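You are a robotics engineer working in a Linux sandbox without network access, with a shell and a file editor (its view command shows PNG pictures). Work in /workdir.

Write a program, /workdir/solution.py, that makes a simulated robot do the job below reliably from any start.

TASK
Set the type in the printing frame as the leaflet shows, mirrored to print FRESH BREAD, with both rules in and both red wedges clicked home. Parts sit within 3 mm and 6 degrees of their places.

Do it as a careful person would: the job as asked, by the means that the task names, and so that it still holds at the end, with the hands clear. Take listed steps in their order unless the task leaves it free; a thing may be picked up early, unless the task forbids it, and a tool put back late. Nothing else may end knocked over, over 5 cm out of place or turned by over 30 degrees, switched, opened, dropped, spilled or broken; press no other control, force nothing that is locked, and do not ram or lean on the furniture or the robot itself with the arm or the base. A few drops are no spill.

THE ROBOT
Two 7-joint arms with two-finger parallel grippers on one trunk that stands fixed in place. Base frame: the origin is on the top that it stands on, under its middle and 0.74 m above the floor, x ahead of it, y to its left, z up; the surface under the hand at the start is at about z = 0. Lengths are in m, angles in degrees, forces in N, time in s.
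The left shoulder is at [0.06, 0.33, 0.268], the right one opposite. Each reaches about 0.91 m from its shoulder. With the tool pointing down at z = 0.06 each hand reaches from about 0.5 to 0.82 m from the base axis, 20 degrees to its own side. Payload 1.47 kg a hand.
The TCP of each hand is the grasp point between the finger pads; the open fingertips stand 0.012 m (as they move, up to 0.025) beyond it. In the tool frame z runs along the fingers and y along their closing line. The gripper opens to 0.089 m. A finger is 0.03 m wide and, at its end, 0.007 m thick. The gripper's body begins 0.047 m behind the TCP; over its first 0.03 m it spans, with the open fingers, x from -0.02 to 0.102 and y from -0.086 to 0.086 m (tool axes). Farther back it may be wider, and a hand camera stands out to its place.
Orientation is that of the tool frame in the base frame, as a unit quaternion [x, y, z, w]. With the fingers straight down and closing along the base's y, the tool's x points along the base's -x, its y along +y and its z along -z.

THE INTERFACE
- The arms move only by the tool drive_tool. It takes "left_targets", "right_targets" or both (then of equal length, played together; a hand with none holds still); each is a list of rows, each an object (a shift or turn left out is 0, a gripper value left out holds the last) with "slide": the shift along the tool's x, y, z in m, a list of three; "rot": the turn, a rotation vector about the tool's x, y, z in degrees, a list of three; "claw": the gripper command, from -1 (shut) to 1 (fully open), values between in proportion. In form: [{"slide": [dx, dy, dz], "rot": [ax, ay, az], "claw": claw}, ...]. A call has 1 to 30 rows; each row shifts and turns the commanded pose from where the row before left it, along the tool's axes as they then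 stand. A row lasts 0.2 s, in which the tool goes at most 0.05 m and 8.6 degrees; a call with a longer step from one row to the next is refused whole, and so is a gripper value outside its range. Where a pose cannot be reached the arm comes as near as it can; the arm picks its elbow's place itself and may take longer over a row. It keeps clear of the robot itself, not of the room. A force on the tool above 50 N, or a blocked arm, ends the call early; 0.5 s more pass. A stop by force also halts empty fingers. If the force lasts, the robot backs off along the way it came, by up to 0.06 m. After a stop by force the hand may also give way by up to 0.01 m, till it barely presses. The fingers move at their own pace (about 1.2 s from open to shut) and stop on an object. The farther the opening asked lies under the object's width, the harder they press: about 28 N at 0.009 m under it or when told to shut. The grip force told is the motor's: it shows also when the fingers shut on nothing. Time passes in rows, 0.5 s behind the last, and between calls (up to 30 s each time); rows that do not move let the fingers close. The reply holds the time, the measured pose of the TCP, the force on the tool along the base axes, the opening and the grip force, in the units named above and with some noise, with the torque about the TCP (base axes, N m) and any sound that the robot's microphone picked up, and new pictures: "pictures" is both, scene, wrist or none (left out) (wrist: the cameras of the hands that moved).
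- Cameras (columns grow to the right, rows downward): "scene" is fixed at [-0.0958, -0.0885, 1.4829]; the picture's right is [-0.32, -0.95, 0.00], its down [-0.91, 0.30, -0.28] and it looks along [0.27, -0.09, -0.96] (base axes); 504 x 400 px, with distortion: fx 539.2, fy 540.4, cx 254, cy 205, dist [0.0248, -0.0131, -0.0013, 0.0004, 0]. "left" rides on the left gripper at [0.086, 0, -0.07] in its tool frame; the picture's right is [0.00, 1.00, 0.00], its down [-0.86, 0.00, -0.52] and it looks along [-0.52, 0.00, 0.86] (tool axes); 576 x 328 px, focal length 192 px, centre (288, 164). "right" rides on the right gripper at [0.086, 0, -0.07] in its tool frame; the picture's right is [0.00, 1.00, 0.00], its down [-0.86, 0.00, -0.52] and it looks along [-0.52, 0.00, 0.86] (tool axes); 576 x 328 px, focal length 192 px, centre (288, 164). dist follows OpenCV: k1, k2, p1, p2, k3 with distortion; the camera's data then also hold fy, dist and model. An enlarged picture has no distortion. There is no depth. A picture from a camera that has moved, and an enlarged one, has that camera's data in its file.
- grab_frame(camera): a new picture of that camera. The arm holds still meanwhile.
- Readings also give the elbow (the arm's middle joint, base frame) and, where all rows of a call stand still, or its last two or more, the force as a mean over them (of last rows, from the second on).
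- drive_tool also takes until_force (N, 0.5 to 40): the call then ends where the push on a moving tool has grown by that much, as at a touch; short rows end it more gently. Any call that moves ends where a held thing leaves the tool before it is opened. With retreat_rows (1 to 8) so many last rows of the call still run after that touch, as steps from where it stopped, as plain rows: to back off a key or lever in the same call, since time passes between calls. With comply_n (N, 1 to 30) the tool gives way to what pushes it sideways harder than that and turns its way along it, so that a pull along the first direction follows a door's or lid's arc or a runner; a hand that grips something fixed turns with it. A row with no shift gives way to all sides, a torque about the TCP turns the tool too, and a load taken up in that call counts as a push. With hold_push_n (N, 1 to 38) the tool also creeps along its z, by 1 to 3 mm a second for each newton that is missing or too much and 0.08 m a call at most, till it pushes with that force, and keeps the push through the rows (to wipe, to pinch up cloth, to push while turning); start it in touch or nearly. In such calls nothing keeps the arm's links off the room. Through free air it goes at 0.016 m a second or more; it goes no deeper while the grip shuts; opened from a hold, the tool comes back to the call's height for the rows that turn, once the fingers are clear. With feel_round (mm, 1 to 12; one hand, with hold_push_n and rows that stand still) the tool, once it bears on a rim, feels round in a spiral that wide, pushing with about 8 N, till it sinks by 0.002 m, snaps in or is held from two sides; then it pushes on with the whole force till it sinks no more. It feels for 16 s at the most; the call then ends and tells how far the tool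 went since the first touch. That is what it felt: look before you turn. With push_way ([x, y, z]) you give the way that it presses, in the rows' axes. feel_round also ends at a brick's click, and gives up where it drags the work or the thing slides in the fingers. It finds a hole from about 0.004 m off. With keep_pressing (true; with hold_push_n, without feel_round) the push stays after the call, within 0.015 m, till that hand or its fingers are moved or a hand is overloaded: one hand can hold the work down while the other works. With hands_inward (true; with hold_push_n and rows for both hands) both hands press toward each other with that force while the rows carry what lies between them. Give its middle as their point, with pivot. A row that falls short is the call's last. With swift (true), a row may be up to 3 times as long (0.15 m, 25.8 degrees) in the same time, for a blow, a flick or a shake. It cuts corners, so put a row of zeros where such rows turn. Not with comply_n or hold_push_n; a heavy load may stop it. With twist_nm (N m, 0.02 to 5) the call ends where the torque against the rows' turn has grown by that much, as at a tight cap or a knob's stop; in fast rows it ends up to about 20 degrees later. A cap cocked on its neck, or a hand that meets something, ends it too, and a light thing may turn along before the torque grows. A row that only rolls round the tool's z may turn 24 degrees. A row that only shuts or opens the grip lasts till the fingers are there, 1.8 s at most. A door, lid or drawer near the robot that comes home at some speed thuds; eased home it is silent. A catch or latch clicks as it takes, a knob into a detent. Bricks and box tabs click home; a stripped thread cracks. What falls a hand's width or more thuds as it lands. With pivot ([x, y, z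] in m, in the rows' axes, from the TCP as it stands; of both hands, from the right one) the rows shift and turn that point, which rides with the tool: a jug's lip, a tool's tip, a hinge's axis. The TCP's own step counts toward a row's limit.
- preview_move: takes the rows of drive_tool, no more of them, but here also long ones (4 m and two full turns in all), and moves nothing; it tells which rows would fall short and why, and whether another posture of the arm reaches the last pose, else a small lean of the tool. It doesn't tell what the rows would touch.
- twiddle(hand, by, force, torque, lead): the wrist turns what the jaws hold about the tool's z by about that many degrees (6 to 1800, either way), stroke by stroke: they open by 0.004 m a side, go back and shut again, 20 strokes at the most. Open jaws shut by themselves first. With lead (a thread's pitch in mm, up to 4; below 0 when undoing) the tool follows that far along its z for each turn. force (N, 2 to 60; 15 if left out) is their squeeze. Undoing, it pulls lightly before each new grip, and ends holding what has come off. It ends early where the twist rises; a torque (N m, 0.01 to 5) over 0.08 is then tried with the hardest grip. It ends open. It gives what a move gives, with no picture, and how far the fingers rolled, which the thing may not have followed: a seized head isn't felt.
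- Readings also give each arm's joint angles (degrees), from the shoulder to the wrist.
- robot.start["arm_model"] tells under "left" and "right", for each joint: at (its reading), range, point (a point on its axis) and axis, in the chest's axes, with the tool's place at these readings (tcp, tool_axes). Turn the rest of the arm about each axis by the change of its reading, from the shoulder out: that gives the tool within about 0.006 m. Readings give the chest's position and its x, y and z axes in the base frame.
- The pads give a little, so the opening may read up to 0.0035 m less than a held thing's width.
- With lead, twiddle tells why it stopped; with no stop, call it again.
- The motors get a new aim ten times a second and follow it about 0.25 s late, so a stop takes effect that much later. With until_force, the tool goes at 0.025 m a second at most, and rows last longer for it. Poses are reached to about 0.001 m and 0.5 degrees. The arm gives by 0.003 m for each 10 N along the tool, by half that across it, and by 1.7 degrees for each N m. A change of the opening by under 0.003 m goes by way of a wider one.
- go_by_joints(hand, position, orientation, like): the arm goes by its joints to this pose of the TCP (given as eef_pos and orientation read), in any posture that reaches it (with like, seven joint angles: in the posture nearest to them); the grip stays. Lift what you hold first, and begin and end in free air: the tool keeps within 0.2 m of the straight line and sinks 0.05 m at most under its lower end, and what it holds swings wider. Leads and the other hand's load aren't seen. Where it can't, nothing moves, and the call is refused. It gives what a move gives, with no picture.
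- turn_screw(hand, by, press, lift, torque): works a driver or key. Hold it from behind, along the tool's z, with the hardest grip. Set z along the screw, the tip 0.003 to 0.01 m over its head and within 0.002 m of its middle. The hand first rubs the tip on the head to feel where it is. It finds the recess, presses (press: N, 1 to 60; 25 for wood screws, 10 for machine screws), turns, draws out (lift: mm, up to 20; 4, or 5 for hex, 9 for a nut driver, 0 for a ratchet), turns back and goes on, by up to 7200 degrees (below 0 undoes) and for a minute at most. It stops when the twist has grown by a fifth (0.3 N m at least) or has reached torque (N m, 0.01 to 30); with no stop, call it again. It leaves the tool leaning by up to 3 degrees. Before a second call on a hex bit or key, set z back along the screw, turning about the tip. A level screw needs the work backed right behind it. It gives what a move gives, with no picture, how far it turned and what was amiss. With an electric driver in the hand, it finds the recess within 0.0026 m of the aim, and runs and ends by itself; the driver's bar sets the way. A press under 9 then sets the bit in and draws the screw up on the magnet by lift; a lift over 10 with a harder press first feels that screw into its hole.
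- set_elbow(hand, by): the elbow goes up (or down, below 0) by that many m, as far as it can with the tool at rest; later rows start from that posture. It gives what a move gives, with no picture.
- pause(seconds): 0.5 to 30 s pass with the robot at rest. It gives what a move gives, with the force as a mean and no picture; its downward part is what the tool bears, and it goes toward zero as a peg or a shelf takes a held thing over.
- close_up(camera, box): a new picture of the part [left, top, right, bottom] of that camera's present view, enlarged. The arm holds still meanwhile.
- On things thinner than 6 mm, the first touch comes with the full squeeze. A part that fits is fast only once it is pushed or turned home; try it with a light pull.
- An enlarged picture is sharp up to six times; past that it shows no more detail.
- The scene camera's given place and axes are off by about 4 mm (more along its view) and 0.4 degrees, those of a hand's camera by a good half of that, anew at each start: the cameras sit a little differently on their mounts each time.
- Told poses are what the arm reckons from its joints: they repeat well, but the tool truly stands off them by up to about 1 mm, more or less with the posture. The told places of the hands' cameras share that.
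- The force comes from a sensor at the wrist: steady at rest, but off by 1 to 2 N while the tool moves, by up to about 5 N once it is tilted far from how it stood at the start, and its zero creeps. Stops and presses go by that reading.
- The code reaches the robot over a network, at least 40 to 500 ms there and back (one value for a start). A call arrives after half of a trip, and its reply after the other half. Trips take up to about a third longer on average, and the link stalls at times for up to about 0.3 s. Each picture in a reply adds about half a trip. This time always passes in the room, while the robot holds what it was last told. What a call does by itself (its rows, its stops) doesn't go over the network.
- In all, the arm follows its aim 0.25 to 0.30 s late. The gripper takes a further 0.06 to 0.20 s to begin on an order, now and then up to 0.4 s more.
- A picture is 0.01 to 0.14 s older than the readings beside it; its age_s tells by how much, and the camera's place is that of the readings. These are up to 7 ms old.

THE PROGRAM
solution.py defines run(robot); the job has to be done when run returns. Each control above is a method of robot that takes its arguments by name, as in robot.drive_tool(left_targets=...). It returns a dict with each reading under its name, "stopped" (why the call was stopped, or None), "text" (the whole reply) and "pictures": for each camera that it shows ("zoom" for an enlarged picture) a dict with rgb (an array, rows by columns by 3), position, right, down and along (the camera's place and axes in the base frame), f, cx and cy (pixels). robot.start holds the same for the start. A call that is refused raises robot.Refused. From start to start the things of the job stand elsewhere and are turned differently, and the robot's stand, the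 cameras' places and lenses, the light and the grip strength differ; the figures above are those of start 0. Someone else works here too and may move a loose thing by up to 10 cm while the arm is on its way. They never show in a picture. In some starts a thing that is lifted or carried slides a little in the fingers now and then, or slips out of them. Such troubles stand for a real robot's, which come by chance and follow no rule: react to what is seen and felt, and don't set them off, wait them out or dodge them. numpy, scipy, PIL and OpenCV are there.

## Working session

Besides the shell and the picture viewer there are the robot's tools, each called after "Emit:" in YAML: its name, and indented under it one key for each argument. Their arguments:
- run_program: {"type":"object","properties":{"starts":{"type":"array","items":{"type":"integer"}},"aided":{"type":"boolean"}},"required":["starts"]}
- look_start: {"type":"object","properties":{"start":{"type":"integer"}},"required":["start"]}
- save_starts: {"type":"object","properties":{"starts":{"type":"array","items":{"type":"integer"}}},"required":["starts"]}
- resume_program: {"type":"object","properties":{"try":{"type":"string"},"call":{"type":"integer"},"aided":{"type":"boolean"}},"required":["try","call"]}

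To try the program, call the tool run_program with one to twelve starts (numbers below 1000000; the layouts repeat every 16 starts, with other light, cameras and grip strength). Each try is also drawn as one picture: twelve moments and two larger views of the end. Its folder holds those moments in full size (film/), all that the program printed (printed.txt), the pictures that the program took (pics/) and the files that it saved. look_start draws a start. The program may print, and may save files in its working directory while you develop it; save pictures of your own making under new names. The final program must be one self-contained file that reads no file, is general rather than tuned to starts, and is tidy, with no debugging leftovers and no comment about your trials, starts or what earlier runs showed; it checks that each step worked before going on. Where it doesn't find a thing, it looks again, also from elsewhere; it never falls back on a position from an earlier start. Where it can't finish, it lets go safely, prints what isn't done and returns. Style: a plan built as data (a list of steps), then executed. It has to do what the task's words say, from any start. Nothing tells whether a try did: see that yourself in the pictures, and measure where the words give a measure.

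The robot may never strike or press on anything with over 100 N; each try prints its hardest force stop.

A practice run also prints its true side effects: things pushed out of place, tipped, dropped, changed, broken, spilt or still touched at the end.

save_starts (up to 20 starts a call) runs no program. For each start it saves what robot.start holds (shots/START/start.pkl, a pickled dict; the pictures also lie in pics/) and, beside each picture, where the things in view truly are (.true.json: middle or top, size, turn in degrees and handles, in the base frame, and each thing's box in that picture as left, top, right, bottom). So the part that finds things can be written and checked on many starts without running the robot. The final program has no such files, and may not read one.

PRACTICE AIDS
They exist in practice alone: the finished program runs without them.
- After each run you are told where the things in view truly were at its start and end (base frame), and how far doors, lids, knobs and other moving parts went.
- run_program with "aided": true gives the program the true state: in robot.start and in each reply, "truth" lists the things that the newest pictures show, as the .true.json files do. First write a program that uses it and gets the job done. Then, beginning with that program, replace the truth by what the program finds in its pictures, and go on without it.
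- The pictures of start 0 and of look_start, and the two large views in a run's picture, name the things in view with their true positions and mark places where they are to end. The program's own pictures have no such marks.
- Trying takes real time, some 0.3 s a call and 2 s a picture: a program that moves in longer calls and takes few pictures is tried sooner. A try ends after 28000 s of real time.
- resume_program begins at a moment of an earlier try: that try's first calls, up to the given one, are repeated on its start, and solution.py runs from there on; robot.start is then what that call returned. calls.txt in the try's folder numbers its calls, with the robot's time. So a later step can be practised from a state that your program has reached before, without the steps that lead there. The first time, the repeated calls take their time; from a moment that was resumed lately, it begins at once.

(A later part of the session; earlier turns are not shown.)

Emit:
run_program:
  starts: [260,261,262,263,264,265,266,267,268,269,270,271]

```text
start 260: the program ran to its end; ended at 787 s after 536 calls; force stops 0; side effects: none; picture: runs/039_start260/film.png
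truly, at the start (base frame, m): letter f block middle [0.307, -0.39, 0.016], turned 120.0 degrees; letter r block middle [0.381, -0.402, 0.016], turned 153.0 degrees; letter h block middle [0.351, -0.162, 0.012], turned -19.0 degrees; letter b block middle [0.331, -0.505, 0.012], turned 150.0 degrees; letter r block middle [0.422, -0.32, 0.016], turned 114.0 degrees; letter e block middle [0.305, 0.351, 0.016], turned 107.0 degrees; letter a block middle [0.371, 0.343, 0.016], turned -173.0 degrees; letter d block middle [0.482, 0.075, 0.012], turned -161.0 degrees; line rule middle [0.46, -0.066, 0.012], turned -73.0 degrees; line rule middle [0.11, -0.088, 0.012], turned -21.0 degrees; locking wedge middle [0.519, -0.262, 0.011], turned -168.0 degrees; locking wedge middle [0.134, 0.131, 0.011], turned -171.0 degrees; type tray middle [0.355, -0.325, 0.006], turned -90.0 degrees; letter p block middle [0.355, -0.253, 0.016], turned -173.0 degrees; printed proof pad middle [0.64, -0.42, 0.003], turned -95.0 degrees; leaflet middle [0.64, -0.007, 0.133], turned -87.0 degrees
truly, at the end (base frame, m): letter f block middle [0.337, -0.069, 0.02], turned -90.0 degrees; letter r block middle [0.283, -0.04, 0.02], turned -90.0 degrees; letter e block middle [0.283, -0.01, 0.02], turned -90.0 degrees; letter s block middle [0.337, 0.02, 0.02], turned -91.0 degrees; letter h block middle [0.337, 0.05, 0.02], turned -90.0 degrees; letter b block middle [0.283, -0.071, 0.02], turned -90.0 degrees; letter r block middle [0.336, -0.04, 0.02], turned -90.0 degrees; letter e block middle [0.337, -0.009, 0.02], turned -90.0 degrees; letter a block middle [0.283, 0.021, 0.02], turned -90.0 degrees; letter d block middle [0.283, 0.053, 0.02], turned -90.0 degrees; line rule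 middle [0.38, -0.006, 0.02], turned -90.0 degrees; line rule middle [0.241, -0.006, 0.02], turned 90.0 degrees; locking wedge middle [0.283, 0.08, 0.019], turned 90.0 degrees; locking wedge middle [0.337, 0.076, 0.019], turned -90.0 degrees; letter o block middle [0.179, 0.392, 0.016], turned -85.0 degrees; type tray middle [0.264, 0.328, 0.006], turned -85.0 degrees
Trouble with the F in the far row: the F is no longer where it was.
FRESH BREAD is set and locked.

start 261: the program ran to its end; ended at 701 s after 560 calls; force stops 0; side effects: none; picture: runs/039_start261/film.png
truly, at the start (base frame, m): letter f block middle [0.106, -0.122, 0.012], turned 137.0 degrees; letter e block middle [0.418, -0.113, 0.012], turned -41.0 degrees; letter s block middle [0.456, 0.19, 0.012], turned -4.0 degrees; letter h block middle [0.341, -0.372, 0.016], turned -140.0 degrees; letter b block middle [0.239, -0.368, 0.016], turned 32.0 degrees; letter r block middle [0.225, -0.456, 0.016], turned 125.0 degrees; letter e block middle [0.242, 0.245, 0.016], turned -107.0 degrees; letter a block middle [0.077, 0.121, 0.012], turned -111.0 degrees; letter d block middle [0.431, -0.016, 0.012], turned 17.0 degrees; line rule middle [0.204, 0.114, 0.012], turned -11.0 degrees; line rule middle [0.294, -0.213, 0.012], turned 3.0 degrees; locking wedge middle [0.259, -0.306, 0.015], turned 119.0 degrees; locking wedge middle [0.014, 0.209, 0.011], turned -152.0 degrees; type tray middle [0.313, -0.362, 0.006], turned -88.0 degrees; letter p block middle [0.311, -0.29, 0.016], turned -172.0 degrees; leaflet middle [0.6, -0.126, 0.133], turned -93.0 degrees
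truly, at the end (base frame, m): letter f block middle [0.287, -0.119, 0.02], turned -90.0 degrees; letter r block middle [0.232, -0.09, 0.02], turned -90.0 degrees; letter e block middle [0.287, -0.06, 0.02], turned -90.0 degrees; letter s block middle [0.288, -0.03, 0.02], turned -90.0 degrees; letter h block middle [0.286, 0.001, 0.02], turned -90.0 degrees; letter b block middle [0.233, -0.121, 0.02], turned -90.0 degrees; letter r block middle [0.288, -0.09, 0.02], turned -90.0 degrees; letter e block middle [0.233, -0.06, 0.02], turned -90.0 degrees; letter a block middle [0.233, -0.029, 0.02], turned -90.0 degrees; letter d block middle [0.233, 0.004, 0.02], turned -90.0 degrees; line rule middle [0.19, -0.056, 0.02], turned -90.0 degrees; line rule middle [0.33, -0.056, 0.02], turned 90.0 degrees; locking wedge middle [0.287, 0.026, 0.019], turned 90.0 degrees; locking wedge middle [0.233, 0.03, 0.019], turned 90.0 degrees; letter o block middle [0.243, 0.377, 0.016], turned -94.0 degrees; type tray middle [0.313, -0.362, 0.006], turned -88.0 degrees
Trouble with the R in the far row: the fingers missed the R.
Trouble with the wedge in the far row: the right hand falls short of the wedge.
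FRESH BREAD is set and locked.

start 262: the program ran to its end; ended at 764 s after 501 calls; force stops 0; side effects: none; picture: runs/039_start262/film.png
truly, at the start (base frame, m): letter f block middle [0.223, -0.198, 0.012], turned 35.0 degrees; letter r block middle [0.314, -0.56, 0.012], turned 38.0 degrees; letter e block middle [0.522, -0.384, 0.015], turned -103.0 degrees; letter s block middle [0.535, 0.253, 0.012], turned -42.0 degrees; letter h block middle [0.166, -0.454, 0.012], turned -105.0 degrees; letter b block middle [0.499, -0.172, 0.012], turned 72.0 degrees; letter r block middle [0.299, -0.434, 0.016], turned 128.0 degrees; letter e block middle [0.399, 0.302, 0.016], turned 164.0 degrees; letter a block middle [0.326, 0.398, 0.016], turned 43.0 degrees; letter d block middle [0.22, 0.257, 0.016], turned -34.0 degrees; line rule middle [0.439, 0.121, 0.012], turned -174.0 degrees; line rule middle [0.117, -0.043, 0.012], turned 125.0 degrees; locking wedge middle [0.449, -0.42, 0.015], turned 76.0 degrees; locking wedge middle [0.427, 0.045, 0.011], turned -180.0 degrees; letter p block middle [0.355, -0.303, 0.016], turned -173.0 degrees; type tray middle [0.355, -0.375, 0.006], turned -90.0 degrees
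truly, at the end (base frame, m): letter f block middle [0.336, -0.119, 0.02], turned -90.0 degrees; letter r block middle [0.283, -0.09, 0.02], turned -90.0 degrees; letter e block middle [0.283, -0.06, 0.02], turned -90.0 degrees; letter s block middle [0.337, -0.03, 0.02], turned -90.0 degrees; letter h block middle [0.337, 0.001, 0.02], turned -90.0 degrees; letter b block middle [0.283, -0.121, 0.02], turned -90.0 degrees; letter r block middle [0.337, -0.09, 0.02], turned -90.0 degrees; letter e block middle [0.337, -0.059, 0.02], turned -90.0 degrees; letter a block middle [0.283, -0.029, 0.02], turned -90.0 degrees; letter d block middle [0.283, 0.005, 0.02], turned -90.0 degrees; line rule middle [0.38, -0.057, 0.02], turned 90.0 degrees; line rule middle [0.24, -0.056, 0.02], turned -90.0 degrees; locking wedge middle [0.283, 0.031, 0.019], turned 90.0 degrees; locking wedge middle [0.337, 0.026, 0.019], turned 90.0 degrees; letter o block middle [0.216, 0.368, 0.016], turned -78.0 degrees; type tray middle [0.355, -0.375, 0.006], turned -90.0 degrees
FRESH BREAD is set and locked.

start 263: the program ran to its end; ended at 839 s after 619 calls; force stops 0; side effects: none; picture: runs/039_start263/film.png
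truly, at the start (base frame, m): letter f block middle [0.42, -0.403, 0.016], turned -3.0 degrees; letter r block middle [0.324, -0.301, 0.016], turned -66.0 degrees; letter e block middle [0.123, -0.235, 0.012], turned -64.0 degrees; letter s block middle [0.448, 0.142, 0.012], turned -51.0 degrees; letter h block middle [0.455, -0.09, 0.012], turned 9.0 degrees; letter b block middle [0.262, -0.309, 0.016], turned 15.0 degrees; letter r block middle [0.111, -0.054, 0.012], turned -63.0 degrees; letter e block middle [0.405, 0.413, 0.016], turned 47.0 degrees; letter a block middle [0.166, 0.317, 0.012], turned 157.0 degrees; letter d block middle [0.077, 0.176, 0.012], turned 167.0 degrees; line rule middle [0.226, 0.159, 0.012], turned 3.0 degrees; line rule middle [0.323, -0.166, 0.012], turned -174.0 degrees; locking wedge middle [0.431, -0.492, 0.011], turned -24.0 degrees; locking wedge middle [0.489, -0.007, 0.011], turned 154.0 degrees; leaflet middle [0.663, -0.019, 0.133], turned -91.0 degrees; type tray middle [0.362, -0.318, 0.006], turned -90.0 degrees
truly, at the end (base frame, m): letter f block middle [0.337, -0.069, 0.02], turned -90.0 degrees; letter r block middle [0.337, -0.04, 0.02], turned -90.0 degrees; letter e block middle [0.284, -0.01, 0.02], turned -90.0 degrees; letter s block middle [0.337, 0.02, 0.02], turned -90.0 degrees; letter h block middle [0.337, 0.049, 0.02], turned -90.0 degrees; letter b block middle [0.283, -0.071, 0.02], turned -90.0 degrees; letter r block middle [0.283, -0.04, 0.02], turned -90.0 degrees; letter e block middle [0.338, -0.009, 0.02], turned -90.0 degrees; letter a block middle [0.283, 0.021, 0.02], turned -90.0 degrees; letter d block middle [0.283, 0.053, 0.02], turned -90.0 degrees; line rule middle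 [0.24, -0.006, 0.02], turned -90.0 degrees; line rule middle [0.38, -0.005, 0.02], turned -90.0 degrees; locking wedge middle [0.337, 0.076, 0.019], turned 90.0 degrees; locking wedge middle [0.283, 0.081, 0.019], turned 90.0 degrees; letter o block middle [0.289, 0.433, 0.016], turned -85.0 degrees; type tray middle [0.373, 0.368, 0.006], turned -85.0 degrees
Trouble with the B in the near row: the right hand falls short of the B.
Trouble with the D in the near row: the left hand falls short of the D.
FRESH BREAD is set and locked.

start 264: the program ran to its end; ended at 615 s after 522 calls; force stops 0; side effects: none; picture: runs/039_start264/film.png
truly, at the start (base frame, m): letter f block middle [0.409, -0.292, 0.016], turned -177.0 degrees; letter r block middle [0.378, -0.502, 0.012], turned -10.0 degrees; letter s block middle [0.462, 0.024, 0.012], turned -98.0 degrees; letter h block middle [0.237, -0.331, 0.016], turned -92.0 degrees; letter b block middle [0.471, -0.081, 0.012], turned -40.0 degrees; letter r block middle [0.427, -0.392, 0.016], turned 130.0 degrees; letter e block middle [0.205, 0.496, 0.012], turned -115.0 degrees; letter a block middle [0.392, 0.157, 0.012], turned -30.0 degrees; letter d block middle [0.443, 0.395, 0.016], turned 161.0 degrees; line rule middle [0.131, 0.069, 0.012], turned 33.0 degrees; line rule middle [0.322, -0.159, 0.012], turned 0.0 degrees; locking wedge middle [0.311, -0.4, 0.015], turned 14.0 degrees; locking wedge middle [0.472, 0.157, 0.011], turned -116.0 degrees; type tray middle [0.332, -0.314, 0.006], turned -93.0 degrees; letter p block middle [0.336, -0.242, 0.016], turned -176.0 degrees; leaflet middle [0.639, -0.041, 0.133], turned -94.0 degrees
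truly, at the end (base frame, m): letter f block middle [0.337, -0.068, 0.02], turned -90.0 degrees; letter r block middle [0.283, -0.04, 0.02], turned -90.0 degrees; letter e block middle [0.283, -0.01, 0.02], turned -90.0 degrees; letter s block middle [0.336, 0.02, 0.02], turned -90.0 degrees; letter h block middle [0.337, 0.051, 0.02], turned -90.0 degrees; letter b block middle [0.282, -0.071, 0.02], turned -90.0 degrees; letter r block middle [0.336, -0.039, 0.02], turned -90.0 degrees; letter e block middle [0.336, -0.009, 0.02], turned -90.0 degrees; letter a block middle [0.283, 0.021, 0.02], turned -90.0 degrees; letter d block middle [0.283, 0.054, 0.02], turned -90.0 degrees; line rule middle [0.24, -0.005, 0.02], turned -90.0 degrees; line rule middle [0.379, -0.006, 0.02], turned 90.0 degrees; locking wedge middle [0.337, 0.076, 0.019], turned 90.0 degrees; locking wedge middle [0.283, 0.081, 0.019], turned 90.0 degrees; letter o block middle [0.277, 0.397, 0.016], turned -90.0 degrees; type tray middle [0.355, 0.325, 0.006], turned -90.0 degrees
FRESH BREAD is set and locked.

start 265: the program ran to its end; ended at 880 s after 649 calls; force stops 0; side effects: none; picture: runs/039_start265/film.png
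truly, at the start (base frame, m): letter f block middle [0.293, -0.389, 0.016], turned -111.0 degrees; letter r block middle [0.474, -0.338, 0.012], turned 100.0 degrees; letter e block middle [0.154, -0.218, 0.012], turned 157.0 degrees; letter s block middle [0.402, 0.303, 0.016], turned -144.0 degrees; letter h block middle [0.375, -0.398, 0.016], turned -115.0 degrees; letter b block middle [0.376, -0.286, 0.016], turned -5.0 degrees; letter r block middle [0.229, -0.387, 0.016], turned -6.0 degrees; letter e block middle [0.329, 0.44, 0.012], turned -180.0 degrees; letter a block middle [0.088, 0.047, 0.012], turned 82.0 degrees; letter d block middle [0.241, 0.465, 0.012], turned -54.0 degrees; line rule middle [0.327, 0.09, 0.012], turned -19.0 degrees; line rule middle [0.431, -0.14, 0.012], turned 71.0 degrees; locking wedge middle [0.331, -0.545, 0.011], turned 175.0 degrees; locking wedge middle [0.451, -0.006, 0.011], turned 23.0 degrees; leaflet middle [0.589, -0.089, 0.133], turned -90.0 degrees; letter p block middle [0.305, -0.303, 0.016], turned -173.0 degrees
truly, at the end (base frame, m): letter f block middle [0.287, -0.118, 0.02], turned -90.0 degrees; letter r block middle [0.233, -0.09, 0.02], turned -90.0 degrees; letter e block middle [0.233, -0.06, 0.02], turned -90.0 degrees; letter s block middle [0.287, -0.03, 0.02], turned -90.0 degrees; letter h block middle [0.287, 0.001, 0.02], turned -90.0 degrees; letter b block middle [0.233, -0.121, 0.02], turned -90.0 degrees; letter r block middle [0.287, -0.089, 0.02], turned -90.0 degrees; letter e block middle [0.288, -0.059, 0.02], turned -90.0 degrees; letter a block middle [0.232, -0.029, 0.02], turned -90.0 degrees; letter d block middle [0.233, 0.003, 0.02], turned -90.0 degrees; line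 rule middle [0.19, -0.055, 0.02], turned 90.0 degrees; line rule middle [0.33, -0.056, 0.02], turned 90.0 degrees; locking wedge middle [0.287, 0.026, 0.019], turned -90.0 degrees; locking wedge middle [0.233, 0.03, 0.019], turned -90.0 degrees; type tray middle [0.305, -0.375, 0.006], turned -90.0 degrees; letter o block middle [0.227, 0.347, 0.016], turned -90.0 degrees
Trouble with the R in the far row: the fingers missed the R.
Trouble with the B in the near row: the B slipped out of the fingers.
Trouble with the rule in the near slot: the rule slipped out of the fingers.
FRESH BREAD is set and locked.

start 266: the program ran to its end; ended at 601 s after 529 calls; force stops 0; side effects: none; picture: runs/039_start266/film.png
truly, at the start (base frame, m): letter f block middle [0.521, 0.026, 0.012], turned 112.0 degrees; letter r block middle [0.424, -0.158, 0.016], turned 16.0 degrees; letter e block middle [0.456, -0.039, 0.012], turned -73.0 degrees; letter s block middle [0.478, 0.091, 0.012], turned -59.0 degrees; letter h block middle [0.103, -0.154, 0.012], turned 138.0 degrees; letter b block middle [0.425, -0.428, 0.012], turned 68.0 degrees; letter r block middle [0.299, -0.401, 0.012], turned -53.0 degrees; letter e block middle [0.455, 0.527, 0.016], turned 108.0 degrees; letter a block middle [0.468, 0.199, 0.012], turned 128.0 degrees; letter d block middle [0.176, 0.301, 0.012], turned 23.0 degrees; line rule middle [0.336, 0.284, 0.012], turned -11.0 degrees; line rule middle [0.293, -0.069, 0.012], turned 9.0 degrees; locking wedge middle [0.272, -0.176, 0.015], turned 58.0 degrees; locking wedge middle [0.272, 0.429, 0.015], turned -160.0 degrees; letter p block middle [0.355, -0.153, 0.016], turned -173.0 degrees; type tray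 middle [0.355, -0.225, 0.006], turned -90.0 degrees
truly, at the end (base frame, m): letter f block middle [0.336, 0.031, 0.02], turned -90.0 degrees; letter r block middle [0.337, 0.06, 0.02], turned -90.0 degrees; letter e block middle [0.337, 0.091, 0.02], turned -90.0 degrees; letter s block middle [0.337, 0.12, 0.02], turned -90.0 degrees; letter h block middle [0.337, 0.151, 0.02], turned -90.0 degrees; letter b block middle [0.282, 0.029, 0.02], turned -90.0 degrees; letter r block middle [0.283, 0.06, 0.02], turned -90.0 degrees; letter e block middle [0.283, 0.09, 0.02], turned -90.0 degrees; letter a block middle [0.283, 0.122, 0.02], turned -90.0 degrees; letter d block middle [0.283, 0.154, 0.02], turned -90.0 degrees; line rule middle [0.38, 0.095, 0.02], turned -90.0 degrees; line rule middle [0.24, 0.095, 0.02], turned 90.0 degrees; locking wedge middle [0.337, 0.176, 0.019], turned 90.0 degrees; locking wedge middle [0.283, 0.181, 0.019], turned 90.0 degrees; letter o block middle [0.286, 0.525, 0.016], turned -83.0 degrees; type tray middle [0.372, 0.463, 0.006], turned -83.0 degrees
FRESH BREAD is set and locked.

start 267: the program ran to its end; ended at 617 s after 496 calls; force stops 0; side effects: none; picture: runs/039_start267/film.png
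truly, at the start (base frame, m): letter f block middle [0.307, -0.738, 0.012], turned -39.0 degrees; letter r block middle [0.534, -0.452, 0.012], turned -135.0 degrees; letter e block middle [0.436, -0.462, 0.012], turned -46.0 degrees; letter s block middle [0.445, 0.169, 0.016], turned -170.0 degrees; letter h block middle [0.112, -0.192, 0.012], turned 41.0 degrees; letter b block middle [0.218, -0.639, 0.016], turned -35.0 degrees; letter r block middle [0.162, -0.496, 0.016], turned -100.0 degrees; letter e block middle [0.294, 0.079, 0.016], turned 14.0 degrees; letter a block middle [0.133, -0.11, 0.012], turned -80.0 degrees; letter d block middle [0.413, 0.108, 0.016], turned 21.0 degrees; line rule middle [0.344, -0.055, 0.012], turned 1.0 degrees; line rule middle [0.341, -0.363, 0.012], turned -6.0 degrees; locking wedge middle [0.279, -0.505, 0.015], turned -173.0 degrees; locking wedge middle [0.392, 0.293, 0.015], turned 69.0 degrees; leaflet middle [0.629, -0.176, 0.133], turned -94.0 degrees; letter k block middle [0.353, 0.106, 0.016], turned -70.0 degrees
truly, at the end (base frame, m): letter f block middle [0.336, -0.269, 0.02], turned -90.0 degrees; letter r block middle [0.283, -0.24, 0.02], turned -90.0 degrees; letter e block middle [0.282, -0.21, 0.02], turned -90.0 degrees; letter s block middle [0.337, -0.18, 0.02], turned -91.0 degrees; letter h block middle [0.337, -0.15, 0.02], turned -90.0 degrees; letter b block middle [0.283, -0.271, 0.02], turned -90.0 degrees; letter r block middle [0.337, -0.24, 0.02], turned -90.0 degrees; letter e block middle [0.337, -0.209, 0.02], turned -91.0 degrees; letter a block middle [0.283, -0.179, 0.02], turned -90.0 degrees; letter d block middle [0.283, -0.147, 0.02], turned -90.0 degrees; line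 rule middle [0.38, -0.207, 0.02], turned -90.0 degrees; line rule middle [0.24, -0.205, 0.02], turned 90.0 degrees; locking wedge middle [0.337, -0.124, 0.019], turned -90.0 degrees; locking wedge middle [0.283, -0.12, 0.019], turned -90.0 degrees; type tray middle [0.224, -0.551, 0.006], turned -97.0 degrees; letter p block middle [0.233, -0.479, 0.016], turned 179.0 degrees
FRESH BREAD is set and locked.

start 268: the program ran to its end; ended at 730 s after 559 calls; force stops 0; side effects: none; picture: runs/039_start268/film.png
truly, at the start (base frame, m): letter f block middle [0.451, -0.003, 0.012], turned -53.0 degrees; letter r block middle [0.163, -0.038, 0.012], turned -117.0 degrees; letter e block middle [0.489, -0.152, 0.012], turned 21.0 degrees; letter s block middle [0.158, 0.242, 0.012], turned -74.0 degrees; letter h block middle [0.141, -0.429, 0.012], turned -29.0 degrees; letter b block middle [0.358, -0.516, 0.012], turned -119.0 degrees; letter r block middle [0.296, -0.227, 0.016], turned -56.0 degrees; letter e block middle [0.24, 0.37, 0.012], turned -147.0 degrees; letter a block middle [0.464, 0.277, 0.016], turned 169.0 degrees; letter d block middle [0.449, 0.129, 0.012], turned -66.0 degrees; line rule middle [0.307, 0.145, 0.012], turned 5.0 degrees; line rule middle [0.372, -0.148, 0.012], turned 12.0 degrees; locking wedge middle [0.372, -0.346, 0.015], turned 81.0 degrees; locking wedge middle [0.137, 0.156, 0.011], turned -86.0 degrees; leaflet middle [0.633, -0.021, 0.133], turned -90.0 degrees; letter p block middle [0.376, -0.245, 0.016], turned -174.0 degrees
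truly, at the end (base frame, m): letter f block middle [0.337, -0.069, 0.02], turned -90.0 degrees; letter r block middle [0.283, -0.04, 0.02], turned -90.0 degrees; letter e block middle [0.337, -0.009, 0.02], turned -90.0 degrees; letter s block middle [0.337, 0.02, 0.02], turned -90.0 degrees; letter h block middle [0.337, 0.049, 0.02], turned -90.0 degrees; letter b block middle [0.283, -0.071, 0.02], turned -90.0 degrees; letter r block middle [0.338, -0.04, 0.02], turned -90.0 degrees; letter e block middle [0.282, -0.01, 0.02], turned -90.0 degrees; letter a block middle [0.283, 0.021, 0.02], turned -90.0 degrees; letter d block middle [0.283, 0.054, 0.02], turned -90.0 degrees; line rule middle [0.24, -0.007, 0.02], turned -90.0 degrees; line rule middle [0.38, -0.005, 0.02], turned 90.0 degrees; locking wedge middle [0.337, 0.076, 0.019], turned 90.0 degrees; locking wedge middle [0.283, 0.081, 0.019], turned 90.0 degrees; letter o block middle [0.323, 0.418, 0.016], turned -95.0 degrees; type tray middle [0.394, 0.34, 0.006], turned -95.0 degrees
Trouble with the F in the far row: the F slipped out of the fingers.
Trouble with the rule in the far slot: the rule slipped out of the fingers.
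FRESH BREAD is set and locked.

start 269: the program ran to its end; ended at 621 s after 519 calls; force stops 0; side effects: none; picture: runs/039_start269/film.png
truly, at the start (base frame, m): letter f block middle [0.51, -0.353, 0.012], turned -55.0 degrees; letter r block middle [0.114, -0.482, 0.012], turned 87.0 degrees; letter e block middle [0.436, -0.081, 0.012], turned 154.0 degrees; letter s block middle [0.6, 0.204, 0.012], turned 177.0 degrees; letter h block middle [0.29, -0.34, 0.016], turned 55.0 degrees; letter b block middle [0.384, -0.421, 0.016], turned 97.0 degrees; letter r block middle [0.201, -0.376, 0.012], turned -91.0 degrees; letter e block middle [0.11, 0.149, 0.012], turned -120.0 degrees; letter a block middle [0.458, 0.309, 0.016], turned 170.0 degrees; letter d block middle [0.457, 0.202, 0.016], turned 79.0 degrees; line rule middle [0.46, 0.025, 0.012], turned -26.0 degrees; line rule middle [0.406, -0.262, 0.012], turned 163.0 degrees; locking wedge middle [0.14, -0.236, 0.011], turned -101.0 degrees; locking wedge middle [0.179, -0.07, 0.011], turned 170.0 degrees; letter p block middle [0.355, -0.353, 0.016], turned -173.0 degrees; letter k block middle [0.355, 0.153, 0.016], turned -88.0 degrees
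truly, at the end (base frame, m): letter f block middle [0.336, -0.169, 0.02], turned -90.0 degrees; letter r block middle [0.337, -0.14, 0.02], turned -90.0 degrees; letter e block middle [0.337, -0.109, 0.02], turned -90.0 degrees; letter s block middle [0.337, -0.08, 0.02], turned -90.0 degrees; letter h block middle [0.337, -0.049, 0.02], turned -90.0 degrees; letter b block middle [0.283, -0.171, 0.02], turned -90.0 degrees; letter r block middle [0.283, -0.14, 0.02], turned -90.0 degrees; letter e block middle [0.283, -0.109, 0.02], turned -90.0 degrees; letter a block middle [0.284, -0.078, 0.02], turned -90.0 degrees; letter d block middle [0.283, -0.046, 0.02], turned -90.0 degrees; line rule middle [0.38, -0.105, 0.02], turned -90.0 degrees; line rule middle [0.24, -0.106, 0.02], turned -90.0 degrees; locking wedge middle [0.283, -0.019, 0.019], turned -90.0 degrees; locking wedge middle [0.337, -0.024, 0.019], turned -90.0 degrees; type tray middle [0.355, -0.425, 0.006], turned -90.0 degrees; letter p block middle [0.355, -0.353, 0.016], turned -173.0 degrees
FRESH BREAD is set and locked.

start 270: the program ran to its end; ended at 615 s after 521 calls; force stops 0; side effects: none; picture: runs/039_start270/film.png
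truly, at the start (base frame, m): letter f block middle [0.463, -0.139, 0.012], turned 151.0 degrees; letter r block middle [0.224, -0.623, 0.012], turned -96.0 degrees; letter e block middle [0.165, -0.097, 0.012], turned -108.0 degrees; letter s block middle [0.471, 0.285, 0.016], turned 63.0 degrees; letter h block middle [0.405, -0.439, 0.016], turned -159.0 degrees; letter b block middle [0.521, -0.317, 0.012], turned -88.0 degrees; letter r block middle [0.304, -0.506, 0.016], turned -81.0 degrees; letter e block middle [0.504, 0.015, 0.012], turned 96.0 degrees; letter a block middle [0.298, 0.272, 0.016], turned 125.0 degrees; letter d block middle [0.386, 0.313, 0.016], turned -178.0 degrees; line rule middle [0.422, -0.006, 0.012], turned 112.0 degrees; line rule middle [0.461, -0.257, 0.012], turned -169.0 degrees; locking wedge middle [0.25, -0.511, 0.015], turned -44.0 degrees; locking wedge middle [0.141, 0.172, 0.011], turned 38.0 degrees; type tray middle [0.355, -0.425, 0.006], turned -90.0 degrees; letter p block middle [0.355, -0.353, 0.016], turned -173.0 degrees
truly, at the end (base frame, m): letter f block middle [0.337, -0.169, 0.02], turned -90.0 degrees; letter r block middle [0.337, -0.14, 0.02], turned -90.0 degrees; letter e block middle [0.337, -0.109, 0.02], turned -90.0 degrees; letter s block middle [0.337, -0.08, 0.02], turned -90.0 degrees; letter h block middle [0.338, -0.049, 0.02], turned -90.0 degrees; letter b block middle [0.283, -0.171, 0.02], turned -90.0 degrees; letter r block middle [0.283, -0.14, 0.02], turned -90.0 degrees; letter e block middle [0.284, -0.11, 0.02], turned -90.0 degrees; letter a block middle [0.283, -0.078, 0.02], turned -90.0 degrees; letter d block middle [0.283, -0.046, 0.02], turned -90.0 degrees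; line rule middle [0.24, -0.106, 0.02], turned 90.0 degrees; line rule middle [0.38, -0.106, 0.02], turned -90.0 degrees; locking wedge middle [0.337, -0.024, 0.019], turned 90.0 degrees; locking wedge middle [0.283, -0.019, 0.019], turned 90.0 degrees; type tray middle [0.355, -0.425, 0.006], turned -90.0 degrees; letter o block middle [0.318, 0.35, 0.016], turned -101.0 degrees
Trouble with the rule in the near slot: the rule lies otherwise than it did.
FRESH BREAD is set and locked.

start 271: the program ran to its end; ended at 708 s after 546 calls; force stops 0; side effects: none; picture: runs/039_start271/film.png
truly, at the start (base frame, m): letter f block middle [0.081, -0.541, 0.012], turned 84.0 degrees; letter r block middle [0.405, -0.244, 0.012], turned 103.0 degrees; letter e block middle [0.312, -0.608, 0.012], turned -73.0 degrees; letter s block middle [0.415, -0.014, 0.012], turned -87.0 degrees; letter h block middle [0.006, -0.435, 0.012], turned 50.0 degrees; letter b block middle [0.202, -0.619, 0.012], turned 28.0 degrees; letter r block middle [0.425, -0.339, 0.015], turned 86.0 degrees; letter e block middle [0.338, 0.301, 0.016], turned -139.0 degrees; letter a block middle [0.217, 0.413, 0.012], turned 103.0 degrees; letter d block middle [0.038, 0.093, 0.012], turned 107.0 degrees; line rule middle [0.044, -0.16, 0.012], turned -74.0 degrees; line rule middle [0.379, -0.124, 0.012], turned -56.0 degrees; locking wedge middle [0.308, -0.508, 0.015], turned 81.0 degrees; locking wedge middle [0.417, 0.211, 0.011], turned -173.0 degrees; leaflet middle [0.561, -0.097, 0.133], turned -91.0 degrees; letter k block middle [0.255, 0.153, 0.016], turned -88.0 degrees
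truly, at the end (base frame, m): letter f block middle [0.237, -0.169, 0.02], turned -90.0 degrees; letter r block middle [0.236, -0.14, 0.02], turned -90.0 degrees; letter e block middle [0.236, -0.11, 0.02], turned -90.0 degrees; letter s block middle [0.237, -0.08, 0.02], turned -90.0 degrees; letter h block middle [0.237, -0.049, 0.02], turned -90.0 degrees; letter b block middle [0.183, -0.171, 0.02], turned -90.0 degrees; letter r block middle [0.183, -0.14, 0.02], turned -90.0 degrees; letter e block middle [0.182, -0.11, 0.02], turned -90.0 degrees; letter a block middle [0.183, -0.078, 0.02], turned -90.0 degrees; letter d block middle [0.183, -0.046, 0.02], turned -90.0 degrees; line rule middle [0.14, -0.105, 0.02], turned 90.0 degrees; line rule middle [0.28, -0.105, 0.02], turned -90.0 degrees; locking wedge middle [0.183, -0.02, 0.019], turned -90.0 degrees; locking wedge middle [0.237, -0.024, 0.019], turned 90.0 degrees; type tray middle [0.255, -0.425, 0.006], turned -90.0 degrees; letter p block middle [0.255, -0.353, 0.016], turned -173.0 degrees
FRESH BREAD is set and locked.
```

```bash
cd /workdir && md5sum solution.py dev/final_v2.py && wc -l solution.py && ls runs | tail -14 && ls runs/039_start265 && for d in runs/039_*; do echo "== $d"; cat $d/printed.txt | tail -8; done; grep -nE "open\(|pickle|truth|imwrite|np\.load" solution.py
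```

```text
68e7dc8d0a6ef503dea0ecb25604c6eb  solution.py
68e7dc8d0a6ef503dea0ecb25604c6eb  dev/final_v2.py
1870 solution.py
037_start253
038_start253
039_start260
039_start261
039_start262
039_start263
039_start264
039_start265
039_start266
039_start267
039_start268
039_start269
039_start270
039_start271
calls.txt
film
film.png
pics
printed.txt
solution.py
== runs/039_start260
Trouble with the F in the far row: the F is no longer where it was.
FRESH BREAD is set and locked.
== runs/039_start261
Trouble with the R in the far row: the fingers missed the R.
Trouble with the wedge in the far row: the right hand falls short of the wedge.
FRESH BREAD is set and locked.
== runs/039_start262
FRESH BREAD is set and locked.
== runs/039_start263
Trouble with the B in the near row: the right hand falls short of the B.
Trouble with the D in the near row: the left hand falls short of the D.
FRESH BREAD is set and locked.
== runs/039_start264
FRESH BREAD is set and locked.
== runs/039_start265
Trouble with the R in the far row: the fingers missed the R.
Trouble with the B in the near row: the B slipped out of the fingers.
Trouble with the rule in the near slot: the rule slipped out of the fingers.
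FRESH BREAD is set and locked.
== runs/039_start266
FRESH BREAD is set and locked.
== runs/039_start267
FRESH BREAD is set and locked.
== runs/039_start268
Trouble with the F in the far row: the F slipped out of the fingers.
Trouble with the rule in the far slot: the rule slipped out of the fingers.
FRESH BREAD is set and locked.
== runs/039_start269
FRESH BREAD is set and locked.
== runs/039_start270
Trouble with the rule in the near slot: the rule lies otherwise than it did.
FRESH BREAD is set and locked.
== runs/039_start271
FRESH BREAD is set and locked.
```

View /workdir/runs/039_start265/film.png

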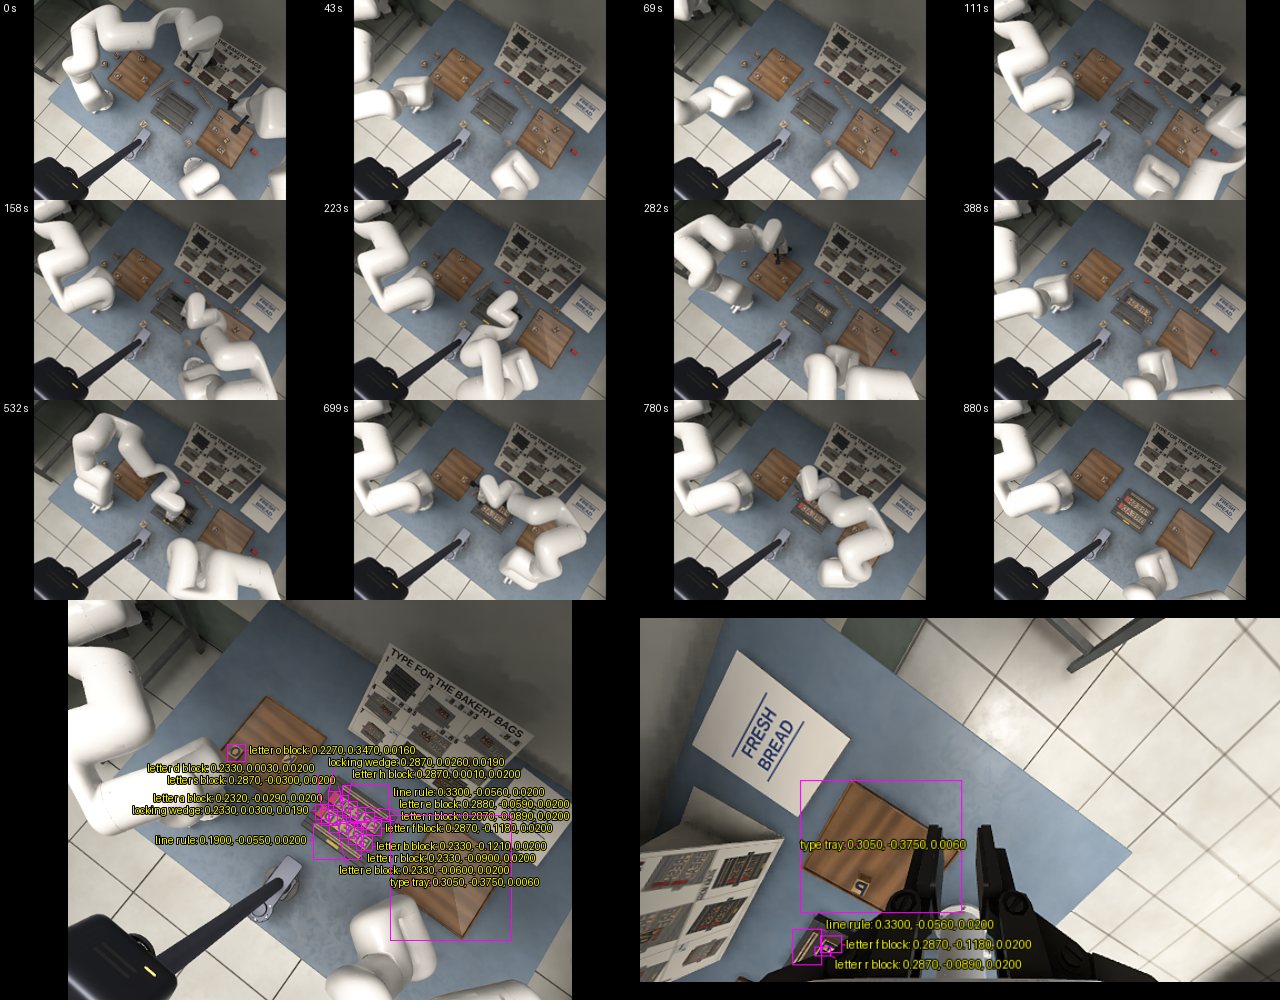

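View /workdir/runs/039_start268/film.png

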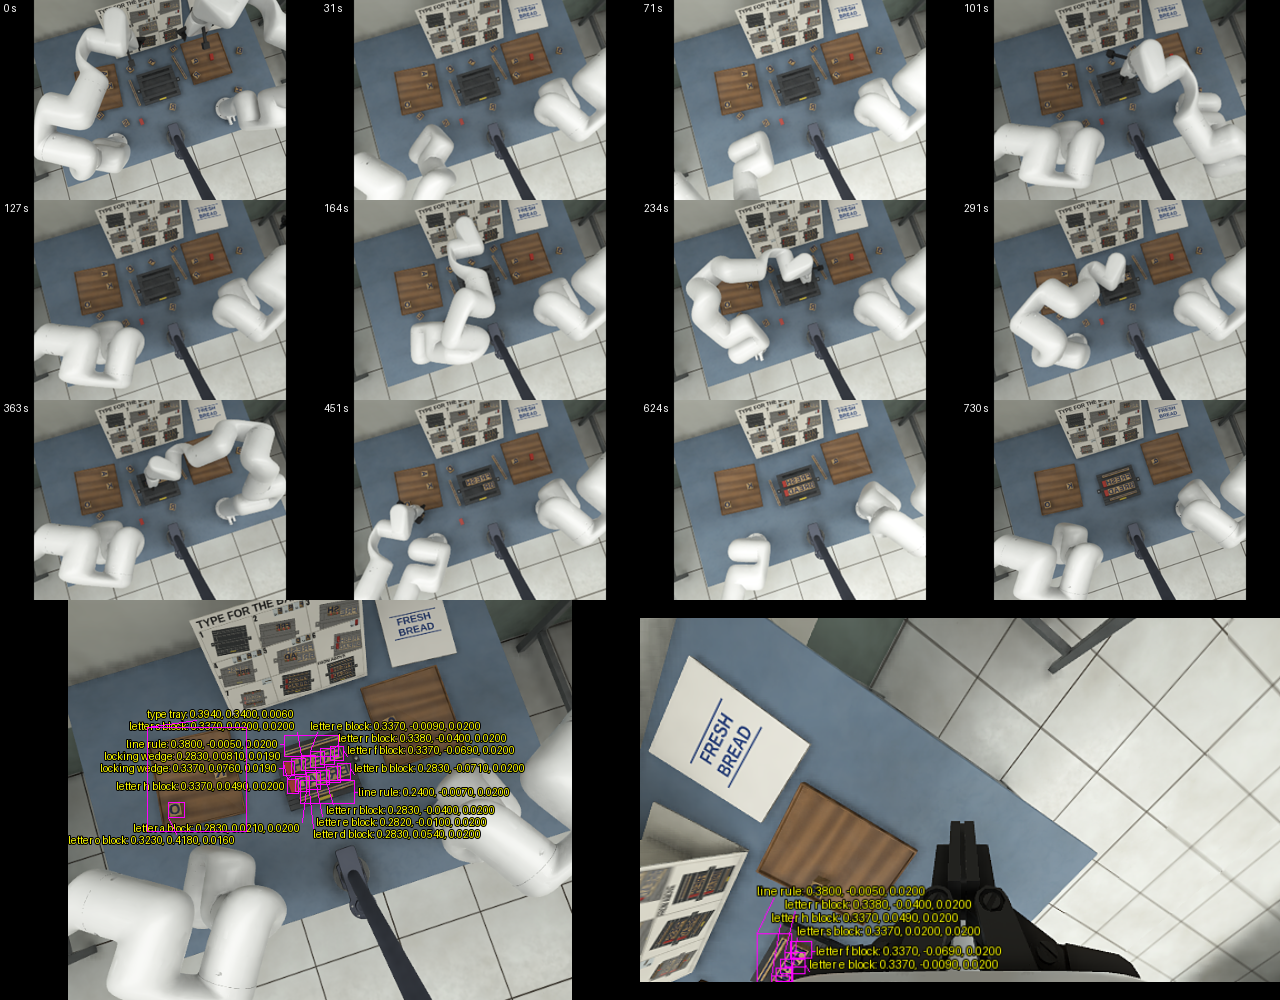

